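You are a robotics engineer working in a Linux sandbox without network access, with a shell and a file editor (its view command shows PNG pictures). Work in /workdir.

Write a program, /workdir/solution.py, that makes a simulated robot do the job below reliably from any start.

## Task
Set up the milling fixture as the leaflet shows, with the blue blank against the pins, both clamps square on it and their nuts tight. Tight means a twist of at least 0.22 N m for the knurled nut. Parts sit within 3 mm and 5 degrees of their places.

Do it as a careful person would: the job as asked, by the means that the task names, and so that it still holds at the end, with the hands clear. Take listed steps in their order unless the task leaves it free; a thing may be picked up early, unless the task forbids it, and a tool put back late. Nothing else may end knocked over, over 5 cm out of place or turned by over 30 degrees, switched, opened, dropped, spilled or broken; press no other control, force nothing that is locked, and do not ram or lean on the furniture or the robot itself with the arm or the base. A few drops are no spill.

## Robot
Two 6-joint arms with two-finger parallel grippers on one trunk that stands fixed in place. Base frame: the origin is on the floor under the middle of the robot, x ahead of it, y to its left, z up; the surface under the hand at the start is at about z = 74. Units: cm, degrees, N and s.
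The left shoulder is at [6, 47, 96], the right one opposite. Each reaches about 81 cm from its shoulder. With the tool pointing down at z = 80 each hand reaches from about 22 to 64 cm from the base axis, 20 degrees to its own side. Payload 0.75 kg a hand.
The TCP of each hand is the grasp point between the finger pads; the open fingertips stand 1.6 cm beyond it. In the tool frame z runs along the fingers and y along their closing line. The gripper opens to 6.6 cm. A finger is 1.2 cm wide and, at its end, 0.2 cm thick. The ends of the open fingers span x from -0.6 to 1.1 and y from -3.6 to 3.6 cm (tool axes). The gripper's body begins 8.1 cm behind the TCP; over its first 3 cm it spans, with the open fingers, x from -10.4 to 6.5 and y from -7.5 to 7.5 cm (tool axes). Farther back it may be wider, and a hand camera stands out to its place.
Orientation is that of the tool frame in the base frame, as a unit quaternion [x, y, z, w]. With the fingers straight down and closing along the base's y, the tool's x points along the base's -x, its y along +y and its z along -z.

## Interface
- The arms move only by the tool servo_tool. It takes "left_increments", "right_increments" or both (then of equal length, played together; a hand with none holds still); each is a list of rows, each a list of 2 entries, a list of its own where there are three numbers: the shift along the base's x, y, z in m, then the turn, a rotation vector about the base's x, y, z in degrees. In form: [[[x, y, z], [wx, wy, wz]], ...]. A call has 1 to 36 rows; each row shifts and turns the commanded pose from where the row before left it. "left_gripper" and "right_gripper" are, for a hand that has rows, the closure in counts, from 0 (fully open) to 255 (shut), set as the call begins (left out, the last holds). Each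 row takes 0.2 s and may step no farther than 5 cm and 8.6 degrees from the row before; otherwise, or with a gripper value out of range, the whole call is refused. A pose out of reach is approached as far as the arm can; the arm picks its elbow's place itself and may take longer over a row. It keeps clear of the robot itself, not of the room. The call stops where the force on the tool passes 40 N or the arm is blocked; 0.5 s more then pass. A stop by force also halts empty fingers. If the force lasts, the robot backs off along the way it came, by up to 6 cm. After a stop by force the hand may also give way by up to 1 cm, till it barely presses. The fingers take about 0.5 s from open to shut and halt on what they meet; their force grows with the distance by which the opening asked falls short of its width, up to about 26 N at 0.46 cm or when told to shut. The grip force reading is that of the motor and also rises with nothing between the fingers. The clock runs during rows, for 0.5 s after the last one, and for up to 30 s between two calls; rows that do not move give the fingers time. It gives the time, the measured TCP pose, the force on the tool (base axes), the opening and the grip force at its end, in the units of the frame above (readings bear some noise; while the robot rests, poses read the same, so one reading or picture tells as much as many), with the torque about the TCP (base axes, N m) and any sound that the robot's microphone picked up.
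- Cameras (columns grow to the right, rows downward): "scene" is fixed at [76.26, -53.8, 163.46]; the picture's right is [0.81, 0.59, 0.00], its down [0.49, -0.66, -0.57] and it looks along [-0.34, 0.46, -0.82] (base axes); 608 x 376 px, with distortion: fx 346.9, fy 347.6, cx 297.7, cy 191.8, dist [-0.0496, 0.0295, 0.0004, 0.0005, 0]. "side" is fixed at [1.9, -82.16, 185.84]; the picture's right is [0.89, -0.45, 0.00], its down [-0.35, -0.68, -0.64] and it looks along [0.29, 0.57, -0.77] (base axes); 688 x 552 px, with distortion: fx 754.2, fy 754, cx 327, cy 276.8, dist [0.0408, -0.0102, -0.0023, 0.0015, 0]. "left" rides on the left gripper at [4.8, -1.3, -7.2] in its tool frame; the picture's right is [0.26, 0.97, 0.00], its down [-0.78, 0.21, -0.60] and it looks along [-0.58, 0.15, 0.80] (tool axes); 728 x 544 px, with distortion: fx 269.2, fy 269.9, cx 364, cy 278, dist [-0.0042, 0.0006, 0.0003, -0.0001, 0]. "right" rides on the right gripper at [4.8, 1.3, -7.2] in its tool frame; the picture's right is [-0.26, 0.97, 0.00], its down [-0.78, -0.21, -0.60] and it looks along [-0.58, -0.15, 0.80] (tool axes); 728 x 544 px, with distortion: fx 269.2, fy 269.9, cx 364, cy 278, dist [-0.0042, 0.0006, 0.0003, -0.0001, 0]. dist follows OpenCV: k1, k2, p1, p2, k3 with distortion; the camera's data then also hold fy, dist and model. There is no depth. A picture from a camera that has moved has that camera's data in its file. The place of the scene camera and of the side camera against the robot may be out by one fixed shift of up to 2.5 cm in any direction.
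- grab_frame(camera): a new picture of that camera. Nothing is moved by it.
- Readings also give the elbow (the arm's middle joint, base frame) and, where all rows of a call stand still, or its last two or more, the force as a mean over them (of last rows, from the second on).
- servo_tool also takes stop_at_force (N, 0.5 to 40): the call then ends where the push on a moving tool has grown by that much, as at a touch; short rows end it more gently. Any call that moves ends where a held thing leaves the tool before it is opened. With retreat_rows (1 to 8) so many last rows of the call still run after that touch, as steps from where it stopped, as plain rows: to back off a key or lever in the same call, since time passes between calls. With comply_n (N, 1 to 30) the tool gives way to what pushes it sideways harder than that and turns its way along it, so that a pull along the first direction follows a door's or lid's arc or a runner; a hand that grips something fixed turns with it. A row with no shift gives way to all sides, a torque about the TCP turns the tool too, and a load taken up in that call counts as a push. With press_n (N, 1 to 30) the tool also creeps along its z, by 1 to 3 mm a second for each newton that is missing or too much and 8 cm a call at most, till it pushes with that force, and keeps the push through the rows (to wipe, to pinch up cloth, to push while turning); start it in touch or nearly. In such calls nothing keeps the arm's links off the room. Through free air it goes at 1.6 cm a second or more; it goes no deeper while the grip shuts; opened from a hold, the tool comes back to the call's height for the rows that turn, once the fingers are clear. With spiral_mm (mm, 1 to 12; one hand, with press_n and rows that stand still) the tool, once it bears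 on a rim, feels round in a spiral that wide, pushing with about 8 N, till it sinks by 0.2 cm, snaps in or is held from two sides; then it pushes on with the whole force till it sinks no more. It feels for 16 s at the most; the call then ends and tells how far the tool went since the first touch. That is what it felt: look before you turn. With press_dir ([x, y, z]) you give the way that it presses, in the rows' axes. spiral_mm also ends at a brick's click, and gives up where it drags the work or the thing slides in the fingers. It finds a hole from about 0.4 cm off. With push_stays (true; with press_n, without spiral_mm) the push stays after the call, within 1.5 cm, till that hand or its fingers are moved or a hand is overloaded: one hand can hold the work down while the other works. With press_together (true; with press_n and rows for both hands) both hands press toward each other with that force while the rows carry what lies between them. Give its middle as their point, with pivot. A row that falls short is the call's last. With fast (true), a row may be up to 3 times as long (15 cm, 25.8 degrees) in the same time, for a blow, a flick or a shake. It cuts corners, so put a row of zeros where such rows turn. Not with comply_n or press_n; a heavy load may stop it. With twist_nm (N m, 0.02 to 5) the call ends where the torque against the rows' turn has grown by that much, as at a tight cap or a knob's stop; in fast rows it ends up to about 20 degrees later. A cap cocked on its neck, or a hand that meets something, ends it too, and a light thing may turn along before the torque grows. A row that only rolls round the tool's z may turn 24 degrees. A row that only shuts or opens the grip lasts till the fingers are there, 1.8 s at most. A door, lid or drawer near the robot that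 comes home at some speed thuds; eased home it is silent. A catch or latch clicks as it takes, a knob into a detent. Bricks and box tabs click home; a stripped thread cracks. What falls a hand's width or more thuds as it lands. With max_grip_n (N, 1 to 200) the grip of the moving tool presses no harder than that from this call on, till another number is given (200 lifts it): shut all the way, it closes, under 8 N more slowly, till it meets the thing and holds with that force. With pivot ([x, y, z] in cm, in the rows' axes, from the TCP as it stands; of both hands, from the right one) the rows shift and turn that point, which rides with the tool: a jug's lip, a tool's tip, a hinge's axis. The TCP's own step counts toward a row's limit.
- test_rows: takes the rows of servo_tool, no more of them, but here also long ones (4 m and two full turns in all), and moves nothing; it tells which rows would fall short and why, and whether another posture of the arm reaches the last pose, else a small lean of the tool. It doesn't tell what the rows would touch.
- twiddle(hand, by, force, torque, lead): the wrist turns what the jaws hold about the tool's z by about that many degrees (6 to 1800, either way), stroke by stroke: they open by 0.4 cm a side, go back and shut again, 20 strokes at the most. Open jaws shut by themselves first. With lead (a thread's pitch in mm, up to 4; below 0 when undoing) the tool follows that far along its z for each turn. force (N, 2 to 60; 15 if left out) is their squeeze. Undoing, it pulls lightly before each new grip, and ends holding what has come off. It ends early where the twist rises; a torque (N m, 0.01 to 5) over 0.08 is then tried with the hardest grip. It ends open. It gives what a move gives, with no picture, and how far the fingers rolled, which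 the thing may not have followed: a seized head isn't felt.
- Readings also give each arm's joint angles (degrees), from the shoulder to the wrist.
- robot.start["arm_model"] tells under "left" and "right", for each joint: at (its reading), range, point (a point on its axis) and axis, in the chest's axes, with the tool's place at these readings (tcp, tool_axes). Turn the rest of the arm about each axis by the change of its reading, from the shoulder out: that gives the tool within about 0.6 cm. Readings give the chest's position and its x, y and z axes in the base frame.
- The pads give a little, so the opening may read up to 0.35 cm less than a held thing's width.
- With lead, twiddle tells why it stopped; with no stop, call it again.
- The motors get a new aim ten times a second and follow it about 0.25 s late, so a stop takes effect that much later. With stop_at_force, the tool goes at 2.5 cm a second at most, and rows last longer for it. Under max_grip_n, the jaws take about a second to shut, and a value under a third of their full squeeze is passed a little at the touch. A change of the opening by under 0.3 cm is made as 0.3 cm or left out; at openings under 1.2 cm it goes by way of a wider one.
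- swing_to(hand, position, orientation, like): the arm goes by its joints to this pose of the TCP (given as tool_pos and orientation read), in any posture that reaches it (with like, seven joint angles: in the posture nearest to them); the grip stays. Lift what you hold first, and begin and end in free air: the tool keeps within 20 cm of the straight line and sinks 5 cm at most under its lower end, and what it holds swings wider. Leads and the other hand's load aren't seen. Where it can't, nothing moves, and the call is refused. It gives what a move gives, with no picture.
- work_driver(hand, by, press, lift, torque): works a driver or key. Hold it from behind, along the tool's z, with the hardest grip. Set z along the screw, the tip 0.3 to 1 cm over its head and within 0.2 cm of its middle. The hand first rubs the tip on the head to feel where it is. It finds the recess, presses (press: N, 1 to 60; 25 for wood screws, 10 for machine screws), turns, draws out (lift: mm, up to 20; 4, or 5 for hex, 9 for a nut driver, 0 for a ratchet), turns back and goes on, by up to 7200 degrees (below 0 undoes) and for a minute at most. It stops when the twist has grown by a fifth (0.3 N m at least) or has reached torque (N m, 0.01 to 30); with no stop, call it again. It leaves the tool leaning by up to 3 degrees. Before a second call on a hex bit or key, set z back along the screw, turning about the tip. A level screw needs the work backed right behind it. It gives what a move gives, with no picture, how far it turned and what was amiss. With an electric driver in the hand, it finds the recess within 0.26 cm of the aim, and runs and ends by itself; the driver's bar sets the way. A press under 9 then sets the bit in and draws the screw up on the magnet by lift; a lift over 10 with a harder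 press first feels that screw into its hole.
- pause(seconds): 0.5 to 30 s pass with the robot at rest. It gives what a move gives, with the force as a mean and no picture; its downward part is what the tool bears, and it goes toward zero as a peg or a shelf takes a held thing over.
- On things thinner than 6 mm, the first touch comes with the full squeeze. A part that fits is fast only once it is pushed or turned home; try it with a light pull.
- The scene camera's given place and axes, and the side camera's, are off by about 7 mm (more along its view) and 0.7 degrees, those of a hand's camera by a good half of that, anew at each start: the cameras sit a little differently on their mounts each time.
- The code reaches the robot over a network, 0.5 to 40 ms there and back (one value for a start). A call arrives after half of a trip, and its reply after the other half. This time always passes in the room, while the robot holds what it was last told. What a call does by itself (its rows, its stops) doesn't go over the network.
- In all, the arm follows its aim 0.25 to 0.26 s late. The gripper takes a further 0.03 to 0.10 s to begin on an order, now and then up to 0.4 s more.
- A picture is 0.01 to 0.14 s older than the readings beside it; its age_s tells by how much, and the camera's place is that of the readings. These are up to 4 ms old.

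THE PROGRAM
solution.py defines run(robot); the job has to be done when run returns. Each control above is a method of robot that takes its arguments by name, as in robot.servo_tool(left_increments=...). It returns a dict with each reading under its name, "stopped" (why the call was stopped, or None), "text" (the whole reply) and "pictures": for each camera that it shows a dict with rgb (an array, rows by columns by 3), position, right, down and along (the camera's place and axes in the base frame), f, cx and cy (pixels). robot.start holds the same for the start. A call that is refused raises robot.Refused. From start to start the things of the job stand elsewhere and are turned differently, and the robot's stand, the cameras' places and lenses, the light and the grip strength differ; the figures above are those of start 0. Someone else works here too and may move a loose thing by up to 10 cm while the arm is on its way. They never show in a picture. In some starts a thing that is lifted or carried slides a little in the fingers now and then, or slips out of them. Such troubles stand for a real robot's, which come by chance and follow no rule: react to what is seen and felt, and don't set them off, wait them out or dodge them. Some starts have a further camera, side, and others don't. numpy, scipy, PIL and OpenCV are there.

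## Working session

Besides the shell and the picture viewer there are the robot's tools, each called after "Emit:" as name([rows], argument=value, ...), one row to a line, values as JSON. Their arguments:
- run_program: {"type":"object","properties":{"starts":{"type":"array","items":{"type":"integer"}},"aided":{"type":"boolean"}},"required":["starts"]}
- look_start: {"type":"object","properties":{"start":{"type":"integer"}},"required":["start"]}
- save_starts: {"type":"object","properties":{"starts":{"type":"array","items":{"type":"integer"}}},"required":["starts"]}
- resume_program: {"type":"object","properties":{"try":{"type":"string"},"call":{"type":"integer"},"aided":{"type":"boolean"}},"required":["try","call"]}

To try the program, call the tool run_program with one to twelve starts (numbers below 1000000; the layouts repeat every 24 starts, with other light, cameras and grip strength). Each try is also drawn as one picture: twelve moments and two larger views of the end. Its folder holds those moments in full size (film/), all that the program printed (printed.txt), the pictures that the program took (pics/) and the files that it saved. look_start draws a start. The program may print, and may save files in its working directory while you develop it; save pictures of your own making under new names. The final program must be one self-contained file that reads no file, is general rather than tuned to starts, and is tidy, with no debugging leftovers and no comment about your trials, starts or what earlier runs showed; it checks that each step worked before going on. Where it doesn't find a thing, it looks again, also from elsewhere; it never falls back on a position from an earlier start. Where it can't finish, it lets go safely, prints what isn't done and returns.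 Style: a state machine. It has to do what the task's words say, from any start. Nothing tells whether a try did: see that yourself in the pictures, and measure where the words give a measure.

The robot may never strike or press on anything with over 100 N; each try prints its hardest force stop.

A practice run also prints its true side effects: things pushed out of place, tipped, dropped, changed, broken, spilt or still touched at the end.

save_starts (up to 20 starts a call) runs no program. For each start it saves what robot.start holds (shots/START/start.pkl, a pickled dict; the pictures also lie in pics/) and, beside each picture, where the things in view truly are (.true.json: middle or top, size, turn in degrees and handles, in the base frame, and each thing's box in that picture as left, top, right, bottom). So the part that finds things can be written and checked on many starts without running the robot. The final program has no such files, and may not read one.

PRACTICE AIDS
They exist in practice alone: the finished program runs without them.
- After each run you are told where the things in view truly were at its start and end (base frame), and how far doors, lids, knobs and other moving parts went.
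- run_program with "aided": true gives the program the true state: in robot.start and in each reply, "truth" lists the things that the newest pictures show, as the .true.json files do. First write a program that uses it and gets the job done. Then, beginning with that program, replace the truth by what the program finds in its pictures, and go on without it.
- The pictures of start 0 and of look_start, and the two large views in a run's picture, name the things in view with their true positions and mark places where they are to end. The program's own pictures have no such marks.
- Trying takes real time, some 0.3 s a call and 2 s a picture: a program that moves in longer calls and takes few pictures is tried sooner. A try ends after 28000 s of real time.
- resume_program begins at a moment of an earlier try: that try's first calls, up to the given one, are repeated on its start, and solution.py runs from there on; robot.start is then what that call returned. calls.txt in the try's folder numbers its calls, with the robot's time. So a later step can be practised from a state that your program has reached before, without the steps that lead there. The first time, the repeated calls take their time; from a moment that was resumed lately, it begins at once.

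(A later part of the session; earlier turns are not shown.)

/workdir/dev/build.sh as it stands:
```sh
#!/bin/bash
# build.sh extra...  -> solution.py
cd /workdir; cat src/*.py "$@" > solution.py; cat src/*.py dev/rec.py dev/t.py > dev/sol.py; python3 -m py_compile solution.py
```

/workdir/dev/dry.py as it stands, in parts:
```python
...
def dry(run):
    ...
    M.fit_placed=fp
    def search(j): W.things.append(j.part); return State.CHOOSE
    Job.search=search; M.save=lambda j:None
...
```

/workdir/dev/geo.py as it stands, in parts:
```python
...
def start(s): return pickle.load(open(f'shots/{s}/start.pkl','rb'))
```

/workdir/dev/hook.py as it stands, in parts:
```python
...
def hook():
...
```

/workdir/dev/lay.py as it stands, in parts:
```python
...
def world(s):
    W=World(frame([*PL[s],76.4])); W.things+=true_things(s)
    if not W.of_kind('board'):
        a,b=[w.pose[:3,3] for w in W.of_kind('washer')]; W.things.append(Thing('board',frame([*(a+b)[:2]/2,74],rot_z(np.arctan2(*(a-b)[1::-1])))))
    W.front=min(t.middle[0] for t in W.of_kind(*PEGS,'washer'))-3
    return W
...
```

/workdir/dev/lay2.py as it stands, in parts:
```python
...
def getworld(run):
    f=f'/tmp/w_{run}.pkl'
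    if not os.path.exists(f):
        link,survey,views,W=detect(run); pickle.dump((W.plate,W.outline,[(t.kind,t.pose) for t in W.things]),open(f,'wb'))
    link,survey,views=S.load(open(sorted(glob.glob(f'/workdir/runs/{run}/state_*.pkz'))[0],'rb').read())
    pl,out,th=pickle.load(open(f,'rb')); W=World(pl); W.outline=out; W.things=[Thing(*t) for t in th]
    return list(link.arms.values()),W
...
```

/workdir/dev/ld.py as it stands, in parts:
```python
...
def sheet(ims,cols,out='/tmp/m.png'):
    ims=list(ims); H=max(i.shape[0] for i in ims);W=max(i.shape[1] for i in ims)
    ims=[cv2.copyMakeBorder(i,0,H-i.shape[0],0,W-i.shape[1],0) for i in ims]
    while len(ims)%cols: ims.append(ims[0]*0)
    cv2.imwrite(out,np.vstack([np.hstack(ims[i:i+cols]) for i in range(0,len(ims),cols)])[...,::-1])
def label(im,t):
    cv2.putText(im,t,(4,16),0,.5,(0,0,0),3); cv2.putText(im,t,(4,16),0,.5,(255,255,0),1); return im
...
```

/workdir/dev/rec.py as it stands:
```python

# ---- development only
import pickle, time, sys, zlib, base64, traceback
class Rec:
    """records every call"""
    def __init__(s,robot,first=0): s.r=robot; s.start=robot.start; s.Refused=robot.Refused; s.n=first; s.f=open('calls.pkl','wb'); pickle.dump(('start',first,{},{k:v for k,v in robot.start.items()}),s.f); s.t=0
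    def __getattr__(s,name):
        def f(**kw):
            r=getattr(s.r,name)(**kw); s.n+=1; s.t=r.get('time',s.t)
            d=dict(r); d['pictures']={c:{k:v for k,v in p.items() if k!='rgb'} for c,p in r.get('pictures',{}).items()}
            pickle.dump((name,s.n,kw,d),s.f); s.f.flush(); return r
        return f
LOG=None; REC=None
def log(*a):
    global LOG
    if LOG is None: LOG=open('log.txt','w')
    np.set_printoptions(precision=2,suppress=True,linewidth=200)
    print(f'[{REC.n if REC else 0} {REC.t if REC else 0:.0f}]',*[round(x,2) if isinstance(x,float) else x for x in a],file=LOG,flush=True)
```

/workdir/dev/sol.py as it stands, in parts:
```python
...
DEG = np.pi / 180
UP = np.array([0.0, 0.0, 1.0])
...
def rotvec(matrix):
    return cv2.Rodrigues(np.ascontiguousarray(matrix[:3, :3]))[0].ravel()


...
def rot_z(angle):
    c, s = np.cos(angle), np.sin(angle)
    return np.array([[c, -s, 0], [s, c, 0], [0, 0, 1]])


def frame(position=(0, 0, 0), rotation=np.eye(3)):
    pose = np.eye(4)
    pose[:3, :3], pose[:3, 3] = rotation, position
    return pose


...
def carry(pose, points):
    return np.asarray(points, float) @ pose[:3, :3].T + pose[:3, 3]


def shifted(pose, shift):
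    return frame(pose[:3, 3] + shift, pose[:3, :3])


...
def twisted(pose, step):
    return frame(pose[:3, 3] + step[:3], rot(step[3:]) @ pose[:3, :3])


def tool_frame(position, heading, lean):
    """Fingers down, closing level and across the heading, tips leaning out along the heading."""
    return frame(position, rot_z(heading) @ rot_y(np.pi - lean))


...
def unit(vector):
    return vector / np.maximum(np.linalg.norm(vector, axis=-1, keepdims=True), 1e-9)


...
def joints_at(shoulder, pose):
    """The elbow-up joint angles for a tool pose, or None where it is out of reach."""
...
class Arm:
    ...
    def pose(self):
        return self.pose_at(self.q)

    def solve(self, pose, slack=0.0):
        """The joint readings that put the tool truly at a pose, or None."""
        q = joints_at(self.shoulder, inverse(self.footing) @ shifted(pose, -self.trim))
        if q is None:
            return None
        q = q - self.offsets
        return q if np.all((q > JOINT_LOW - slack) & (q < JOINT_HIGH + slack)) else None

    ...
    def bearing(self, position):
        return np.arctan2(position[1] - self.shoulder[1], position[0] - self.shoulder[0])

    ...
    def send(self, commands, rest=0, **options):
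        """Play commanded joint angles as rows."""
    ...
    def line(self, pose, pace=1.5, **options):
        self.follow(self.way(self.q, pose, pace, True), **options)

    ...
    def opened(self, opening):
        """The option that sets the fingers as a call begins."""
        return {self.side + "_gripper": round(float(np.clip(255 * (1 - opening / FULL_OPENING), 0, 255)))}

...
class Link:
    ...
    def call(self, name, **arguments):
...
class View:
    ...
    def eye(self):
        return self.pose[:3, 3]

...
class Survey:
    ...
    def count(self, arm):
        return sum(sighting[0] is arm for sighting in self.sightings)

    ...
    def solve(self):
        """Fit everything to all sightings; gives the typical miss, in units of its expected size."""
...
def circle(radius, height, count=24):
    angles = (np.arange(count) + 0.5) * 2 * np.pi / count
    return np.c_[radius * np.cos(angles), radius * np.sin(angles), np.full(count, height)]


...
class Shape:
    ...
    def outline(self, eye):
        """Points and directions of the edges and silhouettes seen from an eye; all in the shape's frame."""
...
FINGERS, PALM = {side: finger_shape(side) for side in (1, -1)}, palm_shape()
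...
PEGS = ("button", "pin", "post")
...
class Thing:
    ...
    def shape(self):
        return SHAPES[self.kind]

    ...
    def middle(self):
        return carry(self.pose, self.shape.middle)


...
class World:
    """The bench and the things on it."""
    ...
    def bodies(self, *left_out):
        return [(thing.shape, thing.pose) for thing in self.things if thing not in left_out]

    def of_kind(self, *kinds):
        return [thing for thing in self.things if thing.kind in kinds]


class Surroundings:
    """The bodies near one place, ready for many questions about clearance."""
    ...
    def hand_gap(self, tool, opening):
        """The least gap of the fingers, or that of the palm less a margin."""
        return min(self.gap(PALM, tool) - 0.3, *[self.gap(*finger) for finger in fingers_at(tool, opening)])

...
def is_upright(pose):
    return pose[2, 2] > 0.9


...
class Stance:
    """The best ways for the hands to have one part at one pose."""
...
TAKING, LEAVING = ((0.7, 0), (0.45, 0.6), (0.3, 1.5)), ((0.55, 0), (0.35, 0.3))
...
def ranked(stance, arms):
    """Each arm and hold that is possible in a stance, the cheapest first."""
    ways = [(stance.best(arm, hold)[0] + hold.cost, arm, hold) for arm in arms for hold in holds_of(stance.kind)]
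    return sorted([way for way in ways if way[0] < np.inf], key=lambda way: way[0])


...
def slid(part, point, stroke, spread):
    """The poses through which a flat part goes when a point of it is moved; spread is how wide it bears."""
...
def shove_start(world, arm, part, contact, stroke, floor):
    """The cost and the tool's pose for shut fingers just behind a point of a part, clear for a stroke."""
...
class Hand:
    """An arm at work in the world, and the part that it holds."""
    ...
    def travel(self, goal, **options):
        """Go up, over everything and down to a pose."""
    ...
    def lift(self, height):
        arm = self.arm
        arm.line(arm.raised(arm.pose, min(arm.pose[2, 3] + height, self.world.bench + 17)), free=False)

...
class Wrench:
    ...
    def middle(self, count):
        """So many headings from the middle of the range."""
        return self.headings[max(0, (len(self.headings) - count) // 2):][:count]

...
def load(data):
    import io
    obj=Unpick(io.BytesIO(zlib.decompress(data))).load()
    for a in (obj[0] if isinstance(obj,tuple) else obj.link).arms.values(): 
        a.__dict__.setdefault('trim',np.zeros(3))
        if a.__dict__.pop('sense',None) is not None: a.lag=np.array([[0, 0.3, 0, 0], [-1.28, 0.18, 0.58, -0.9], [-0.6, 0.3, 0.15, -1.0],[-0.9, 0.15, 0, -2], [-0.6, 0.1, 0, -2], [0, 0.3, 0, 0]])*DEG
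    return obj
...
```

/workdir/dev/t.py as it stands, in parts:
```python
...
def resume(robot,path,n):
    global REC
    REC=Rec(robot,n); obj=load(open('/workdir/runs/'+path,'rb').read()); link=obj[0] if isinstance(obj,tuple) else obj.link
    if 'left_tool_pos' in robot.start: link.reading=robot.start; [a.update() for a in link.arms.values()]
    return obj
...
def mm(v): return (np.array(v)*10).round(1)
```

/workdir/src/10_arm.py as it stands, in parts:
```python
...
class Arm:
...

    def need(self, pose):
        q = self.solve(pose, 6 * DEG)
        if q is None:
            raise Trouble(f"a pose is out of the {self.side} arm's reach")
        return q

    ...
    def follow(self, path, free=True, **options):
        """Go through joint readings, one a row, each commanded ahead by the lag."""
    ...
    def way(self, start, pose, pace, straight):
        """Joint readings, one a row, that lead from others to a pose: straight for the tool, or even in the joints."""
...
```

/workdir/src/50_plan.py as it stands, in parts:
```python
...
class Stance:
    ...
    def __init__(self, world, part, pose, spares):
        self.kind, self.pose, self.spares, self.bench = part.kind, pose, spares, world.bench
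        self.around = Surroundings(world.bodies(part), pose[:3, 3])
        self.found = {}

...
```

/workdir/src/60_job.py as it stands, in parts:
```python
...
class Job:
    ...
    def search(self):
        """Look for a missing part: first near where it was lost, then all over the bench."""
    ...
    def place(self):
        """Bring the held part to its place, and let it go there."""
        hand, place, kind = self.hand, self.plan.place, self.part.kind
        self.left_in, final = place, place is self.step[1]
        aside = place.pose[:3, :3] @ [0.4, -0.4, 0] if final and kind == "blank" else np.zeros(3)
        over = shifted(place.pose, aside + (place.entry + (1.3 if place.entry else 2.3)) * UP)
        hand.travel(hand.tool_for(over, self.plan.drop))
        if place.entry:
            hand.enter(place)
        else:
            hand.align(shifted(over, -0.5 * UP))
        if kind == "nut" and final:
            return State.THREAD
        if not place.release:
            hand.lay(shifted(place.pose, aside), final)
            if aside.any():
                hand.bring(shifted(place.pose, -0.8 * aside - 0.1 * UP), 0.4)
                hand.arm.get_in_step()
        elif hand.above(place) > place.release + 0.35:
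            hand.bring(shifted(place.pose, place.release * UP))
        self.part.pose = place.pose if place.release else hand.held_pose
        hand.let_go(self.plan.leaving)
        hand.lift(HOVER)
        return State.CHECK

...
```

```bash
cd /workdir && python3 - <<'E'
def sub(path,old,new):
    s=open(path).read(); assert s.count(old)==1,(path,old,s.count(old)); open(path,'w').write(s.replace(old,new))
J='src/60_job.py'
sub(J,"        self.part.pose = place.pose if place.release else hand.held_pose\n","        self.part.pose = place.pose\n")
sub('src/50_plan.py',"        self.kind, self.pose, self.spares, self.bench = part.kind, pose, spares, world.bench\n","        self.kind, self.pose, self.spares = part.kind, pose, spares\n        self.bench = min(world.bench, carry(pose, part.shape.corners)[:, 2].min())\n")
s=open('dev/dry.py').read()
s=s.replace("    def search(j):","    M.print=lambda *a:out.append('!'+a[0][8:]) if not a[0].startswith('not done') and '!'+a[0][8:] not in out else None\n    def search(j):")
open('dev/dry.py','w').write(s)
E
cat >> dev/ld.py <<'E'
def wmap(W,arms=(),extra=(),sc=5,text=''):
    im=np.full((75*sc,130*sc,3),255,np.uint8)
    P=lambda p:np.int32(np.c_[(65-p[:,1])*sc,(85-p[:,0])*sc])
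    cv2.polylines(im,[P(W.outline.reshape(-1,2))],True,(150,120,60))
    col=dict(button=(0,0,0),pin=(0,160,160),post=(200,150,0),blank=(0,0,255),clamp=(60,60,60),nut=(0,150,0),washer=(200,0,200))
    for t in W.things:
        c=carry(t.pose,t.shape.corners); h=cv2.convexHull(P(c))
        if t.kind in col: cv2.fillConvexPoly(im,h,col[t.kind])
        else: cv2.polylines(im,[h],True,(100,100,100))
        if t.kind in PEGS and not is_upright(t.pose) or t.kind=='clamp': cv2.line(im,*map(tuple,P(carry(t.pose,[[0,0,1.8],[0,0,7]] if t.kind in PEGS else [[0,0,0],[-5,0,0]])).tolist()),(255,0,0))
    for sh,p in extra: cv2.polylines(im,[cv2.convexHull(P(carry(p,sh.corners)))],True,(255,0,0))
    for a in arms:
        for r in (59,70): cv2.circle(im,tuple(P(a.shoulder[None])[0].tolist()),r*sc,(200,200,200))
    return label(im,text)
E
bash dev/build.sh dev/rec.py dev/t.py; cd dev; (python3 dry.py 013_start{0,1,2,3,4,5} & python3 dry.py 013_start{6,7,8,9,10,11}; wait) 2>&1 | cut -c1-260; python3 - <<'E'
from lay2 import *
sheet([wmap(W,arms,text=r) for r in ('013_start3','013_start4','013_start6','013_start8') for arms,W in [getworld(r)]],2)
E
```

```text
013_start0 9s sim 564 buR25 buR0 buL45(5) piR18 piR35 piL45 poR18 poR0 blR25 clR10 clR0 waR0 waR0 nuR0 [r308] nuR0 [r308]
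013_start6 10s sim 611 buR10(5) buL30 buR10(10)>f buR40 piL10 piL18 piL40 poR35 poR45(5) blR25(4) clR10 clR0 waR0 waR0 nuR0 [r308] nuR10 [r308]
013_start1 9s sim 696 buL25 buL30 buL45 piL18 piL25 piL40 poL40(6) poL25(9)>h poR-50 rake blR35(6) clR10(6)>f clL45 clR40 waR40 waR35 nuR40 [l98] nuR25 [r112]
013_start7 15s sim 652 buL18 buL18 buL35 piL0 piL0 piL30 poL35 poL-50(7) blR40(6)>f blL25 clL45 rake clR18(5) waR40 waR25 nuR35 [l142] nuR18 [r142]
013_start2 7s sim 650 buL0 buL0 buL0 piL0 piL0 piL0 poL10 poL10 rake blR45(7)>f blL18 clR0(4)>f clL0 clR10(4)>f clL10 waL35 waR40 nuR45 [l308] nuR30 [l308]
013_start8 8s sim 146 buL18 buL0 buL0 piL0 piL0 piL0 poL0 poL10 !no hand can get at the blank
013_start9 9s sim 570 buR18 buL35 buL45(5) piR10 piL25 piL45 poR10 poR18 blR0 clR0 clR0 waR0 waR0 nuR10 [r308] nuR0 [r308]
013_start10 10s sim 677 buL25 buL35 buL40 piL10 piL18 piL35 poL45(5) poL18(9)>h poR-50(4) rake blR35(7) clR0(9)>f clL40 clR40 waR40 waR35 nuR45 [l112] nuR30 [r112]
013_start11 10s sim 644 buL18 buL18 buL35 piL0 piL25 piL40 poL35 poL-50(7) blR25 clR25(5)>f clL25 clR25 waR40 waR25 nuR35 [l142] nuR18 [r142]
013_start3 44s sim 461 buL0 buL0 buL0 piL0 piL0 piL0(67)>f piL0(67)>f piL0(67)>f piL0(67)>f piL0(67)>f piL0(67)>f piL0(67)>f piL0(67)>f piL0(67)>f piL0(67)>f piL0(67)>f piL0(67)>f piL0(67)>f piL0(67)>f piL0(67)>f piL0(67)>f piL0(67)>f piL0(67)>f piL0(67)>f piL
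013_start4 28s sim 463 buL18 buL18 buL30 piL0 piL10 piL0(67)>f piL0(67)>f piL0(67)>f piL0(67)>f piL0(67)>f piL0(67)>f piL0(67)>f piL0(67)>f piL0(67)>f piL0(67)>f piL0(67)>f piL0(67)>f piL0(67)>f piL0(67)>f piL0(67)>f piL0(67)>f piL0(67)>f piL0(67)>f piL0(67)>f
013_start5 9s sim 649 buL18 buL25 buL0 piL0 piL0 piL0 poL0 poL10 rake blR18(4)>f blL0 clR0(4)>f clL0 clR0(4)>f clL10 waL35 waR40 nuR45 [l308] nuR30 [l308]
```

View /tmp/m.png

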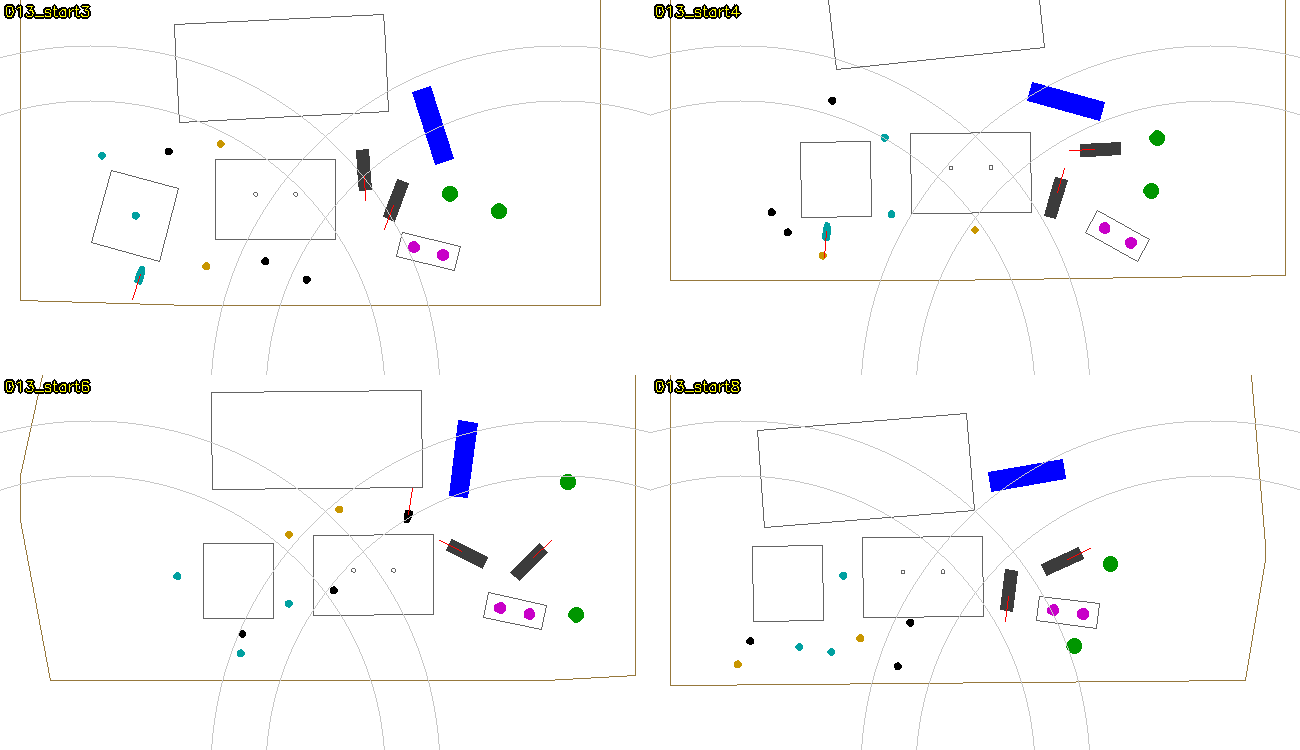

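```bash
cd /workdir/dev && python3 - <<'E'
from lay2 import *
arms,W=getworld('013_start8'); part=W.of_kind('blank')[0]; print(part.middle, rotvec(part.pose)/DEG, W.of_kind('leaflet')[0].pose[:3,3])
arm=arms[1]; print(arm.shoulder, np.linalg.norm((part.middle-arm.shoulder)[:2]))
sizes=np.ptp(part.shape.corners,axis=0); short,long=np.eye(3)[np.argsort(sizes[:2])]
inward=unit((arm.shoulder-part.middle)*[1,1,0]); short=short*-np.sign(inward@part.pose[:3,:3]@short)
around=Surroundings(W.bodies(part),part.middle)
for along,slant,length in itertools.product((0.38,-0.38,0.2,-0.2),(0,.5),(3,7)):
    point=part.shape.middle+sizes*(along*long+short/2); stroke=length*unit(slant*inward-part.pose[:3,:3]@short)
    ways=[slid(part,point,stroke,s*part.shape.radius) for s in(.6,1)]
    gap=min(around.gap(part.shape,p) for ps in ways for p in ps[1:])
    c=carry(part.pose,point); ex,st=shove_start(W,arm,part,c,stroke,W.bench+.3)
    print(along,slant,length,round(gap,2),c,round(np.linalg.norm((c-arm.shoulder)[:2]),1),ex,[len(ranked(Stance(W,part,p[-1],TAKING),[arm])) for p in ways])
for lean in (0,15,25,35,42,50,55):
    print(lean,max(d for d in np.arange(50,80,.5) if arm.solve(tool_frame(np.r_[arm.shoulder[:2]+[d,0],W.bench+1.6],0,lean*DEG)) is not None))
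E
```

```text
[ 64.95 -10.37  74.59] [0.   0.   9.85] [56.19 21.1  73.91]
[  6. -47.  96.] 69.40142343500732
0.38 0 3 2.0 [65.84 -4.43 74.59] 73.4 inf [0, 0]
0.38 0 7 2.0 [65.84 -4.43 74.59] 73.4 inf [0, 0]
0.38 0.5 3 2.0 [65.84 -4.43 74.59] 73.4 inf [0, 0]
0.38 0.5 7 2.0 [65.84 -4.43 74.59] 73.4 inf [0, 0]
-0.38 0 3 2.0 [ 67.8  -15.66  74.59] 69.3 inf [0, 0]
-0.38 0 7 2.0 [ 67.8  -15.66  74.59] 69.3 inf [28, 26]
-0.38 0.5 3 2.0 [ 67.8  -15.66  74.59] 69.3 inf [0, 0]
-0.38 0.5 7 2.0 [ 67.8  -15.66  74.59] 69.3 inf [29, 28]
0.2 0 3 2.0 [66.31 -7.09 74.59] 72.3 inf [0, 0]
0.2 0 7 2.0 [66.31 -7.09 74.59] 72.3 inf [0, 0]
0.2 0.5 3 2.0 [66.31 -7.09 74.59] 72.3 inf [0, 0]
0.2 0.5 7 2.0 [66.31 -7.09 74.59] 72.3 inf [0, 0]
-0.2 0 3 2.0 [ 67.33 -13.    74.59] 70.1 inf [0, 0]
-0.2 0 7 2.0 [ 67.33 -13.    74.59] 70.1 inf [33, 30]
-0.2 0.5 3 2.0 [ 67.33 -13.    74.59] 70.1 inf [0, 0]
-0.2 0.5 7 2.0 [ 67.33 -13.    74.59] 70.1 inf [35, 31]
0 58.5
15 63.5
25 66.5
35 69.0
42 70.5Traceback (most recent call last):
  File "<stdin>", line 14, in <module>
ValueError: max() iterable argument is empty
```

```bash
cd /workdir/dev && python3 - <<'E'
from lay2 import *
arms,W=getworld('013_start8'); part=W.of_kind('blank')[0]
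arm=arms[1]; print(np.array(arm.link.reading['arm_model']['right']['range']) if 'arm_model' in arm.link.reading else pickle.load(open('/workdir/shots/0/start.pkl','rb'))['arm_model']['right']['range'])
sizes=np.ptp(part.shape.corners,axis=0); short,long=np.eye(3)[np.argsort(sizes[:2])]
inward=unit((arm.shoulder-part.middle)*[1,1,0]); short=short*-np.sign(inward@part.pose[:3,:3]@short)
for along,floor in ((-.38,.3),(-.45,.3),(-.45,.6)):
  point=part.shape.middle+sizes*(along*long+short/2); stroke=7*unit(.5*inward-part.pose[:3,:3]@short); contact=carry(part.pose,point)
  own=Surroundings([(part.shape,part.pose)],contact)
  for lean in (35,42,46,50):
    tool = tool_frame(contact, arm.bearing(contact), lean * DEG)
    lowest = carry(tool, FINGERS[1].corners)[:4]
    tool = shifted(tool, np.r_[(contact - lowest.mean(axis=0))[:2], W.bench+floor - lowest[:, 2].min()])
    back=next((b for b in np.arange(0.4, 4, 0.15) if own.hand_gap(shifted(tool, -b * unit(stroke)), 0) > 0.35),9)
    t=shifted(tool,-back*unit(stroke)); q=joints_at(arm.shoulder,t)
    print(along,floor,lean,round(back,2),np.linalg.norm((t[:3,3]-arm.shoulder)[:2]).round(1),None if q is None else q/DEG, carry(t,PALM.corners)[:,2].min().round(1))
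E
grep -h -A12 "RAKE" /workdir/runs/015_start*/log.txt | grep -E "RAKE|search|=====" | cut -c1-170 | head -20
```

```text
[[-175.0, 175.0], [-104.0, 70.0], [0.0, 0.0], [2.0, 178.0], [-175.0, 175.0], [-105.0, 126.0], [-175.0, 175.0]]
-0.38 0.3 35 2.35 71.0 [26.41 72.06 31.59  0.42 41.35 -0.7 ] 77.4
-0.38 0.3 42 2.65 71.1 [26.35 67.   45.12  0.83 25.88 -1.16] 76.2
-0.38 0.3 46 2.95 71.3 [26.29 65.93 49.43  1.36 18.64 -1.71] 75.5
-0.38 0.3 50 3.25 71.5 [26.23 65.44 52.77  2.48 11.8  -2.86] 74.9
-0.45 0.3 35 2.2 70.6 [25.63 69.96 35.88  0.39 39.15 -0.65] 77.4
-0.45 0.3 42 2.5 70.7 [25.57 65.68 47.88  0.79 24.45 -1.08] 76.2
-0.45 0.3 46 2.65 70.7 [25.54 64.39 52.69  1.28 16.93 -1.59] 75.5
-0.45 0.3 50 3.25 71.2 [25.44 64.73 54.3   2.49 10.99 -2.84] 74.9
-0.45 0.6 35 1.75 70.1 [25.7  67.82 39.68  0.34 37.5  -0.57] 77.7
-0.45 0.6 42 2.05 70.2 [25.64 64.07 50.6   0.71 23.33 -0.97] 76.5
-0.45 0.6 46 2.2 70.3 [25.61 62.91 55.16  1.18 15.93 -1.45] 75.8
-0.45 0.6 50 2.5 70.5 [25.55 62.63 58.12  2.41  9.26 -2.7 ] 75.2
[181 263] ===== RAKE blank [62.6  -2.35 74.57] right 6.02 [65.36 -8.47 76.13] h34 l42 [-5.3  -0.71  0.  ]
[184 273]  see RAKE blank 0.85 [-0.2  1.2  0.2] 0.0 trim [0. 0. 0.]
[194 291] search -> CHOOSE [45.6 10.1 76.4] [('blank', 60.6, -2.4, 74.6)]
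[194 291] ===== RAKE blank [60.57 -2.36 74.62] right 2.99 [62.08 -8.83 76.16] h35 l35 [-3.35  0.04  0.  ]
[196 296]  see RAKE blank 0.89 [ 0.3  0.7 -0.5] 0.0 trim [0. 0. 0.]
[206 312] search -> CHOOSE [45.6 10.1 76.4] [('blank', 59.6, -2.3, 74.6)]
[206 312] ===== 8 blank [59.63 -2.27 74.61] right cost 7.0 open 5.2/5.2 pick [59.35 -2.85 76.  ] h65 l45 drop [34.46 -6.46 75.99] h135 l45 RELAY cpu 0
[220 335] ===== 8 blank [34.08 -5.99 74.6 ] left cost 0.2 open 5.2/4.9 pick [34.09 -5.99 76.  ] h-45 l18 drop [43.2   9.89 79.61] h-90 l18  cpu 0
[231 346] ===== RAKE blank [ 61.1  -13.89  74.5 ] right 2.5 [ 65.56 -14.65  76.09] h8 l35 [-6.38 -3.64  0.  ]
[234 357]  see RAKE blank 0.92 [0.  0.3 0.1] 0.1 trim [0. 0. 0.]
[244 376] search -> CHOOSE [44.77 10.79 76.34] [('blank', 57.2, -15.3, 74.4)]
[244 376] ===== 8 blank [ 57.21 -15.3   74.44] right cost 5.0 open 5.2/5.2 pick [ 57.23 -15.46  75.88] h97 l25 drop [29.    8.84 75.98] h90 l25 RELAY cpu 0
[258 399] ===== 8 blank [29.1   9.03 74.52] left cost 0.0 open 5.2/4.9 pick [29.1   8.65 75.72] h-90 l0 drop [42.38 10.19 79.34] h-89 l0  cpu 0
[413 640] ===== RAKE clamp [ 57.32 -17.8   74.63] right 0.62 [ 57.97 -13.95  76.07] h33 l15 [-2.86 -1.74  0.  ]
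[416 654]  see RAKE clamp 0.83 [ 0.3 -0.2 -0.7] -0.4 trim [0. 0. 0.]
[426 670] search -> CHOOSE [49.96  0.12 76.38] [('clamp', 56.2, -18.8, 74.7)]
[426 670] ===== 10 clamp [ 56.2  -18.81  74.66] right cost 4.8 open 3.8/3.8 pick [ 56.19 -18.8   76.  ] h-31 l10 drop [34.01 -6.01 75.91] h113 l10 RELAY cpu 1
[438 692] ===== 10 clamp [33.97 -6.02 74.57] right cost 0.6 open 3.8/3.5 pick [33.99 -6.06 76.01] h-68 l25 drop [52.24 -3.86 80.82] h0 l25  cpu 0
```

```bash
cd /workdir && ls runs/013_start8/*.pkz; tail -2 runs/013_start8/calls.txt | cut -c1-150; mkdir -p dev/w; cp /tmp/w_013* dev/w/; cat > dev/x8.py <<'E'
def run(robot):
    link,survey,views=resume(robot,'013_start8/'+[f for f in __import__('os').listdir('/workdir/runs/013_start8') if f.endswith('pkz')][0],60)
    pl,out,th=pickle.load(open('/workdir/dev/w/w_013_start8.pkl','rb')); W=World(pl); W.outline=out; W.things=[Thing(*t) for t in th]
    arm=link.arms['right']; arm.in_step=False; hand=Hand(arm,W); hook()
    def truth(name): return [(t['centre'],t['yaw']) for t in REC.grab_frame(camera='right')['truth'] if name in t['name']]
    def drag(part,point,lean,force,length,direction=None,slant=0):
        c=carry(part.pose,point); d=unit((arm.shoulder-c)*[1,1,0]) if direction is None else unit(np.array(direction,float))
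        tool=tool_frame(c,arm.bearing(c),lean*DEG); low=carry(tool,FINGERS[1].corners)[:4]; low=low[low[:,2].argmin()]
        tool=shifted(tool,c-low)
        hand.travel(shifted(tool,2*UP),**arm.opened(0)); log('before',truth(part.kind))
        arm.line(tool,.8,free=False); p0=arm.pose
        try:
            arm.send([],rest=4,press_n=force,press_dir=[0,0,-1]); log('pressed',mm((arm.pose-p0)[:3,3]),link.reading['right_force'])
            arm.line(shifted(tool,length*d),.7,free=False,press_n=force,press_dir=[0,0,-1])
        except Stopped as e: log('stop',e)
        log('drag',part.kind,lean,force,length*d,'hand moved',(arm.pose-p0)[:3,3],link.reading['right_force'])
        arm.in_step=False; hand.lift(3); log('after',truth(part.kind))
        t=min([t for t in REC.grab_frame(camera='right')['truth'] if part.kind in t['name']],key=lambda t:np.hypot(*(np.array(t['centre'])-part.middle)[:2]))
        part.pose=frame([*t['centre'][:2],W.bench],rot_z((t['yaw']+90)*DEG))@frame([-part.shape.middle[0],0,0])
    try:
        b=W.of_kind('blank')[0]
        def end(): return min(([0,s*5.8,1.2] for s in(1,-1)),key=lambda p:np.linalg.norm(carry(b.pose,p)-arm.shoulder))
        drag(b,end(),40,6,3); drag(b,end(),40,12,3); drag(b,end(),30,18,3); drag(b,end(),15,12,3,(0,-1,0))
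        c=min(W.of_kind('clamp'),key=lambda t:-t.middle[0]); drag(c,[3.5,0,1.2],10,8,3,(1,0,0))
    except Exception: log(traceback.format_exc())
E
sed '/^def run(robot):/,$d' dev/hook.py > /tmp/h.py; bash dev/build.sh dev/rec.py dev/t.py /tmp/h.py dev/x8.py
```

```text
runs/013_start8/state_0059.pkz
58 72.7 s grab_frame
59 72.9 s grab_frame
```

Emit:
resume_program(try="013_start8", call=59, aided=true)

```text
start 8: the program ran to its end; ended at 94 s after 15 calls; force stops 0; side effects: fx blank is still touched; picture: runs/018_start8/film.png
truly, at the start (base frame, cm): rest button middle [35.8, 12.6, 75.3], turned 128.0 degrees; rest button middle [27.2, 15.2, 75.3], turned 39.0 degrees; rest button middle [32.5, 44.8, 75.3], turned 87.0 degrees; locating pin middle [31.2, 34.9, 75.8], turned -108.0 degrees; locating pin middle [30.1, 28.5, 75.8], turned 177.0 degrees; locating pin middle [45.4, 26.0, 75.8], turned 144.0 degrees; heel post middle [32.8, 22.7, 75.9], turned -132.0 degrees; heel post middle [27.9, 47.3, 75.9], turned -113.0 degrees; blued blank middle [65.2, -10.9, 74.6], turned 99.0 degrees; strap clamp middle [42.1, -7.2, 74.6], turned -97.0 degrees; thick washer middle [38.1, -16.0, 75.9], turned -98.0 degrees; strap clamp middle [47.8, -17.9, 74.6], turned 25.0 degrees; thick washer middle [37.3, -21.9, 75.9], turned -98.0 degrees; knurled nut middle [31.0, -20.2, 74.8], turned -84.0 degrees; knurled nut middle [47.4, -27.5, 74.8], turned -17.0 degrees; washer board middle [37.7, -19.0, 75.0], turned -98.0 degrees
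truly, at the end (base frame, cm): rest button middle [35.8, 12.6, 75.3], turned 128.0 degrees; rest button middle [27.2, 15.2, 75.3], turned 39.0 degrees; rest button middle [32.5, 44.8, 75.3], turned 87.0 degrees; locating pin middle [31.2, 34.9, 75.8], turned -108.0 degrees; locating pin middle [30.1, 28.5, 75.8], turned 177.0 degrees; locating pin middle [45.4, 26.0, 75.8], turned 144.0 degrees; heel post middle [32.8, 22.7, 75.9], turned -132.0 degrees; heel post middle [27.9, 47.3, 75.9], turned -113.0 degrees; blued blank middle [64.5, -11.4, 74.6], turned 95.0 degrees; strap clamp middle [42.1, -7.2, 74.6], turned -97.0 degrees; thick washer middle [38.1, -16.0, 75.9], turned -98.0 degrees; strap clamp middle [47.8, -17.9, 74.6], turned 25.0 degrees; thick washer middle [37.3, -21.9, 75.9], turned -98.0 degrees; knurled nut middle [31.0, -20.2, 74.8], turned -84.0 degrees; knurled nut middle [47.4, -27.5, 74.8], turned -17.0 degrees; washer board middle [37.7, -19.0, 75.0], turned -98.0 degrees
```

```bash
cd /workdir; cut -c1-200 runs/018_start8/log.txt
```

```text
[63 78] before [([65.2, -10.9, 74.6], 99.0)]
[65 81] pressed [ 3.5  1.4 -0.5] [-7.9, -3.4, 7.2]
[66 83] drag blank 40 6 [-2.67 -1.38  0.  ] hand moved [-1.41 -0.77 -0.08] [8.0, 4.0, 6.4]
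[69 86] after [([64.6, -11.3, 74.6], 96.0)]
[72 88] before [([64.6, -11.3, 74.6], 96.0)]
[74 91] pressed [ 6.   2.7 -1.5] [-7.7, -3.3, 9.5]
[75 94] drag blank 40 12 [-2.68 -1.35  0.  ] hand moved [-0.96 -0.51 -0.22] [3.8, 2.0, 12.4]
[75 94] Traceback (most recent call last):
  File "solution.py", line 2236, in run
    drag(b,end(),40,6,3); drag(b,end(),40,12,3); drag(b,end(),30,18,3); drag(b,end(),15,12,3,(0,-1,0))
                          ~~~~^^^^^^^^^^^^^^^^^
  File "solution.py", line 2230, in drag
    arm.in_step=False; hand.lift(3); log('after',truth(part.kind))
                       ~~~~~~~~~^^^
  File "solution.py", line 1540, in lift
    arm.line(arm.raised(arm.pose, min(arm.pose[2, 3] + height, self.world.bench + 17)), free=False)
    ~~~~~~~~^^^^^^^^^^^^^^^^^^^^^^^^^^^^^^^^^^^^^^^^^^^^^^^^^^^^^^^^^^^^^^^^^^^^^^^^^^^^^^^^^^^^^^^
  File "solution.py", line 289, in line
    self.follow(self.way(self.q, pose, pace, True), **options)
                ~~~~~~~~^^^^^^^^^^^^^^^^^^^^^^^^^^
  File "solution.py", line 283, in way
    return [self.need(twisted(first, step * f)) if straight else start + (goal - start) * f for f in fractions]
            ~~~~~~~~~^^^^^^^^^^^^^^^^^^^^^^^^^^
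  File "solution.py", line 207, in need
    raise Trouble(f"a pose is out of the {self.side} arm's reach")
<run_path>.Trouble: a pose is out of the right arm's reach
```

```bash
cd /workdir && python3 - <<'E'
def sub(path,old,new):
    s=open(path).read(); assert s.count(old)==1,(path,old,s.count(old)); open(path,'w').write(s.replace(old,new))
A='src/10_arm.py'
sub(A,'''    def need(self, pose):
        q = self.solve(pose, 6 * DEG)
''','''    def need(self, pose, slack=6 * DEG):
        q = self.solve(pose, slack)
''')
sub(A,'''        return [self.need(twisted(first, step * f)) if straight else start + (goal - start) * f for f in fractions]
''','''        if straight:
            return [self.need(twisted(first, step * fraction), 15 * DEG) for fraction in fractions]
        return [start + (goal - start) * fraction for fraction in fractions]
''')
sub('dev/x8.py',"drag(b,end(),40,6,3); drag(b,end(),40,12,3); drag(b,end(),30,18,3); drag(b,end(),15,12,3,(0,-1,0))","drag(b,end(),42,6,7); drag(b,end(),35,12,6); drag(b,end(),20,4,5,(0,-1,0)); drag(b,end(),20,12,5,(1,-1,0))")
sub('dev/x8.py',"drag(c,[3.5,0,1.2],10,8,3,(1,0,0))","drag(c,[3.5,0,1.2],10,6,4,(1,0,0))")
sub('dev/x8.py',"            arm.send([],rest=4,press_n=force,press_dir=[0,0,-1]); log('pressed',mm((arm.pose-p0)[:3,3]),link.reading['right_force'])\n","            arm.line(shifted(tool,-force/14*UP),free=False); log('pressed',mm((arm.pose-p0)[:3,3]),link.reading['right_force'])\n")
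sub('dev/x8.py',"            arm.line(shifted(tool,length*d),.7,free=False,press_n=force,press_dir=[0,0,-1])\n","            low=shifted(tool,-force/14*UP)\n            for f in (1/3,2/3,1): arm.follow(arm.way(arm.need(shifted(low,(f-1/3)*length*d),1),shifted(low,f*length*d),.7,True),free=False); log('  ',(arm.pose-p0)[:3,3],link.reading['right_force'],truth(part.kind))\n")
E
bash dev/build.sh dev/rec.py dev/t.py /tmp/h.py dev/x8.py
```

```text
(no output)
```

Emit:
resume_program(try="013_start8", call=59, aided=true)

```text
start 8: the program ran to its end; ended at 84 s after 9 calls; force stops 0; side effects: none; picture: runs/019_start8/film.png
truly, at the start (base frame, cm): rest button middle [35.8, 12.6, 75.3], turned 128.0 degrees; rest button middle [27.2, 15.2, 75.3], turned 39.0 degrees; rest button middle [32.5, 44.8, 75.3], turned 87.0 degrees; locating pin middle [31.2, 34.9, 75.8], turned -108.0 degrees; locating pin middle [30.1, 28.5, 75.8], turned 177.0 degrees; locating pin middle [45.4, 26.0, 75.8], turned 144.0 degrees; heel post middle [32.8, 22.7, 75.9], turned -132.0 degrees; heel post middle [27.9, 47.3, 75.9], turned -113.0 degrees; blued blank middle [65.2, -10.9, 74.6], turned 99.0 degrees; strap clamp middle [42.1, -7.2, 74.6], turned -97.0 degrees; thick washer middle [38.1, -16.0, 75.9], turned -98.0 degrees; strap clamp middle [47.8, -17.9, 74.6], turned 25.0 degrees; thick washer middle [37.3, -21.9, 75.9], turned -98.0 degrees; knurled nut middle [31.0, -20.2, 74.8], turned -84.0 degrees; knurled nut middle [47.4, -27.5, 74.8], turned -17.0 degrees; washer board middle [37.7, -19.0, 75.0], turned -98.0 degrees
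truly, at the end (base frame, cm): rest button middle [35.8, 12.6, 75.3], turned 128.0 degrees; rest button middle [27.2, 15.2, 75.3], turned 39.0 degrees; rest button middle [32.5, 44.8, 75.3], turned 87.0 degrees; locating pin middle [31.2, 34.9, 75.8], turned -108.0 degrees; locating pin middle [30.1, 28.5, 75.8], turned 177.0 degrees; locating pin middle [45.4, 26.0, 75.8], turned 144.0 degrees; heel post middle [32.8, 22.7, 75.9], turned -132.0 degrees; heel post middle [27.9, 47.3, 75.9], turned -113.0 degrees; blued blank middle [64.8, -11.2, 74.6], turned 97.0 degrees; strap clamp middle [42.1, -7.2, 74.6], turned -97.0 degrees; thick washer middle [38.1, -16.0, 75.9], turned -98.0 degrees; strap clamp middle [47.8, -17.9, 74.6], turned 25.0 degrees; thick washer middle [37.3, -21.9, 75.9], turned -98.0 degrees; knurled nut middle [31.0, -20.2, 74.8], turned -84.0 degrees; knurled nut middle [47.4, -27.5, 74.8], turned -17.0 degrees; washer board middle [37.7, -19.0, 75.0], turned -98.0 degrees
```

```bash
cd /workdir && cut -c1-200 runs/019_start8/log.txt
```

```text
[63 78] before [([65.2, -10.9, 74.6], 99.0)]
[65 80] pressed [ 1.6  0.6 -0.2] [-7.0, -3.6, 4.4]
[67 82]    [-1.82 -1.   -0.04] [5.9, 3.4, -1.9] [([64.9, -11.1, 74.6], 98.0)]
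[69 84]    [-3.98 -2.2  -0.47] [6.1, 3.1, -3.1] [([64.8, -11.2, 74.6], 97.0)]
[69 84] Traceback (most recent call last):
  File "solution.py", line 2239, in run
    drag(b,end(),42,6,7); drag(b,end(),35,12,6); drag(b,end(),20,4,5,(0,-1,0)); drag(b,end(),20,12,5,(1,-1,0))
    ~~~~^^^^^^^^^^^^^^^^
  File "solution.py", line 2230, in drag
    for f in (1/3,2/3,1): arm.follow(arm.way(arm.need(shifted(low,(f-1/3)*length*d),1),shifted(low,f*length*d),.7,True),free=False); log('  ',(arm.pose-p0)[:3,3],link.reading['right_force'],truth(part
                                     ~~~~~~~^^^^^^^^^^^^^^^^^^^^^^^^^^^^^^^^^^^^^^^^^^^^^^^^^^^^^^^^^^^^^^^^^^^^^^^^^^^
  File "solution.py", line 276, in way
    first, goal = self.pose_at(start), self.need(pose)
                                       ~~~~~~~~~^^^^^^
  File "solution.py", line 207, in need
    raise Trouble(f"a pose is out of the {self.side} arm's reach")
<run_path>.Trouble: a pose is out of the right arm's reach
```

```bash
cd /workdir && python3 - <<'E'
s=open('dev/x8.py').read()
a=s.index("            arm.line(shifted(tool,-force/14*UP)"); b=s.index("        except Stopped")
s=s[:a]+'''            arm.send([],rest=4,press_n=force,press_dir=[0,0,-1]); log('pressed',mm((arm.pose-p0)[:3,3]),link.reading['right_force'])
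            for f in range(3):
                r=link.call('servo_tool',right_increments=[[list(length*d/3/4/100),[0,0,0]]]*4,press_n=force,press_dir=[0,0,-1]); log('  ',(arm.pose-p0)[:3,3],r['right_force'],r['stopped'],truth(part.kind))
'''+s[b:]
s=s.replace("drag(b,end(),42,6,7); drag(b,end(),35,12,6);","drag(b,end(),37,6,7); drag(b,end(),30,12,6);")
open('dev/x8.py','w').write(s)
E
bash dev/build.sh dev/rec.py dev/t.py /tmp/h.py dev/x8.py
```

```text
(no output)
```

Emit:
resume_program(try="013_start8", call=59, aided=true)

```text
start 8: the program ran to its end; ended at 134 s after 71 calls; force stops 0; side effects: none; picture: runs/020_start8/film.png
truly, at the start (base frame, cm): rest button middle [35.8, 12.6, 75.3], turned 128.0 degrees; rest button middle [27.2, 15.2, 75.3], turned 39.0 degrees; rest button middle [32.5, 44.8, 75.3], turned 87.0 degrees; locating pin middle [31.2, 34.9, 75.8], turned -108.0 degrees; locating pin middle [30.1, 28.5, 75.8], turned 177.0 degrees; locating pin middle [45.4, 26.0, 75.8], turned 144.0 degrees; heel post middle [32.8, 22.7, 75.9], turned -132.0 degrees; heel post middle [27.9, 47.3, 75.9], turned -113.0 degrees; blued blank middle [65.2, -10.9, 74.6], turned 99.0 degrees; strap clamp middle [42.1, -7.2, 74.6], turned -97.0 degrees; thick washer middle [38.1, -16.0, 75.9], turned -98.0 degrees; strap clamp middle [47.8, -17.9, 74.6], turned 25.0 degrees; thick washer middle [37.3, -21.9, 75.9], turned -98.0 degrees; knurled nut middle [31.0, -20.2, 74.8], turned -84.0 degrees; knurled nut middle [47.4, -27.5, 74.8], turned -17.0 degrees; washer board middle [37.7, -19.0, 75.0], turned -98.0 degrees
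truly, at the end (base frame, cm): rest button middle [35.8, 12.6, 75.3], turned 128.0 degrees; rest button middle [27.2, 15.2, 75.3], turned 39.0 degrees; rest button middle [32.5, 44.8, 75.3], turned 87.0 degrees; locating pin middle [31.2, 34.9, 75.8], turned -108.0 degrees; locating pin middle [30.1, 28.5, 75.8], turned 177.0 degrees; locating pin middle [45.4, 26.0, 75.8], turned 144.0 degrees; heel post middle [32.8, 22.7, 75.9], turned -132.0 degrees; heel post middle [27.9, 47.3, 75.9], turned -113.0 degrees; blued blank middle [62.3, -19.1, 74.6], turned 90.0 degrees; strap clamp middle [42.1, -7.2, 74.6], turned -97.0 degrees; thick washer middle [38.1, -16.0, 75.9], turned -98.0 degrees; strap clamp middle [49.7, -17.1, 74.6], turned 6.0 degrees; thick washer middle [37.3, -21.9, 75.9], turned -98.0 degrees; knurled nut middle [31.0, -20.2, 74.8], turned -84.0 degrees; knurled nut middle [47.4, -27.5, 74.8], turned -17.0 degrees; washer board middle [37.7, -19.0, 75.0], turned -98.0 degrees
```

```bash
cd /workdir && cut -c1-200 runs/020_start8/log.txt
```

```text
[63 78] before [([65.2, -10.9, 74.6], 99.0)]
[65 81] pressed [ 3.6  1.6 -0.3] [-7.6, -3.1, 6.7]
[67 82]    [-1.06 -0.63 -0.03] [8.1, 3.7, 5.1] None [([64.4, -11.5, 74.6], 96.0)]
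[69 83]    [-2.85 -1.62 -0.04] [6.6, 3.7, 6.1] None [([63.3, -12.3, 74.6], 91.0)]
[71 85]    [-4.7  -2.65 -0.05] [7.5, 3.8, 7.9] None [([62.1, -13.3, 74.6], 86.0)]
[71 85] drag blank 37 6 [-6.22 -3.21  0.  ] hand moved [-4.7  -2.65 -0.05] [7.5, 3.8, 7.9]
[74 87] after [([62.1, -13.3, 74.6], 86.0)]
[77 90] before [([62.1, -13.3, 74.6], 86.0)]
[79 92] pressed [5.7 2.7 0. ] [-7.6, -4.6, 11.3]
[81 94]    [-0.29 -0.16  0.  ] [7.7, 3.9, 8.7] None [([61.8, -13.5, 74.6], 85.0)]
[83 95]    [-1.75 -0.98 -0.01] [8.1, 4.1, 11.0] None [([60.8, -14.2, 74.6], 82.0)]
[85 96]    [-3.29 -1.76 -0.05] [7.3, 4.0, 11.1] None [([59.6, -15.0, 74.6], 79.0)]
[85 96] drag blank 30 12 [-5.36 -2.69  0.  ] hand moved [-3.29 -1.76 -0.05] [7.3, 4.0, 11.1]
[88 98] after [([59.6, -15.0, 74.6], 79.0)]
[91 102] before [([59.6, -15.0, 74.6], 79.0)]
[93 104] pressed [ 2.2  1.  -0. ] [-6.3, -3.2, 6.6]
[95 106]    [ 0.28 -0.17  0.01] [4.7, 6.0, 4.7] None [([59.7, -15.1, 74.6], 79.0)]
[97 107]    [ 0.51 -1.9  -0.01] [4.2, 4.9, 5.7] None [([59.9, -16.5, 74.6], 80.0)]
[99 108]    [ 0.55 -3.5  -0.03] [4.3, 5.3, 6.3] None [([59.9, -17.9, 74.6], 80.0)]
[99 108] drag blank 20 4 [ 0. -5.  0.] hand moved [ 0.55 -3.5  -0.03] [4.3, 5.3, 6.3]
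[102 110] after [([59.9, -17.9, 74.6], 80.0)]
[105 113] before [([59.9, -17.9, 74.6], 80.0)]
[107 115] pressed [ 5.8  2.2 -0.3] [-7.8, -3.6, 12.9]
[109 117]    [ 1.39  0.19 -0.  ] [-8.3, -0.8, 11.6] None [([60.8, -17.7, 74.6], 83.0)]
[111 118]    [ 2.55 -0.39 -0.02] [-7.6, 0.6, 11.6] None [([61.5, -18.3, 74.6], 87.0)]
[113 119]    [ 3.59 -1.21 -0.02] [-9.1, 0.8, 12.5] None [([62.3, -19.1, 74.6], 90.0)]
[113 119] drag blank 20 12 [ 3.54 -3.54  0.  ] hand moved [ 3.59 -1.21 -0.02] [-9.1, 0.8, 12.5]
[116 121] after [([62.3, -19.1, 74.6], 90.0)]
[119 125] before [([42.1, -7.2, 74.6], -97.0), ([47.8, -17.9, 74.6], 25.0)]
[121 128] pressed [ 0.9  0.6 -0. ] [-5.3, -4.9, 9.2]
[123 129]    [ 0.93  0.55 -0.  ] [-7.3, -3.6, 7.8] None [([42.1, -7.2, 74.6], -97.0), ([48.3, -17.5, 74.6], 21.0)]
[125 130]    [2.14 0.78 0.01] [-6.2, -3.8, 6.4] None [([42.1, -7.2, 74.6], -97.0), ([48.9, -17.3, 74.6], 15.0)]
[127 132]    [ 3.53  0.95 -0.01] [-8.2, -4.3, 10.2] None [([42.1, -7.2, 74.6], -97.0), ([49.8, -17.1, 74.6], 6.0)]
[127 132] drag clamp 10 6 [4. 0. 0.] hand moved [ 3.53  0.95 -0.01] [-8.2, -4.3, 10.2]
[130 134] after [([42.1, -7.2, 74.6], -97.0), ([49.7, -17.1, 74.6], 6.0)]
```

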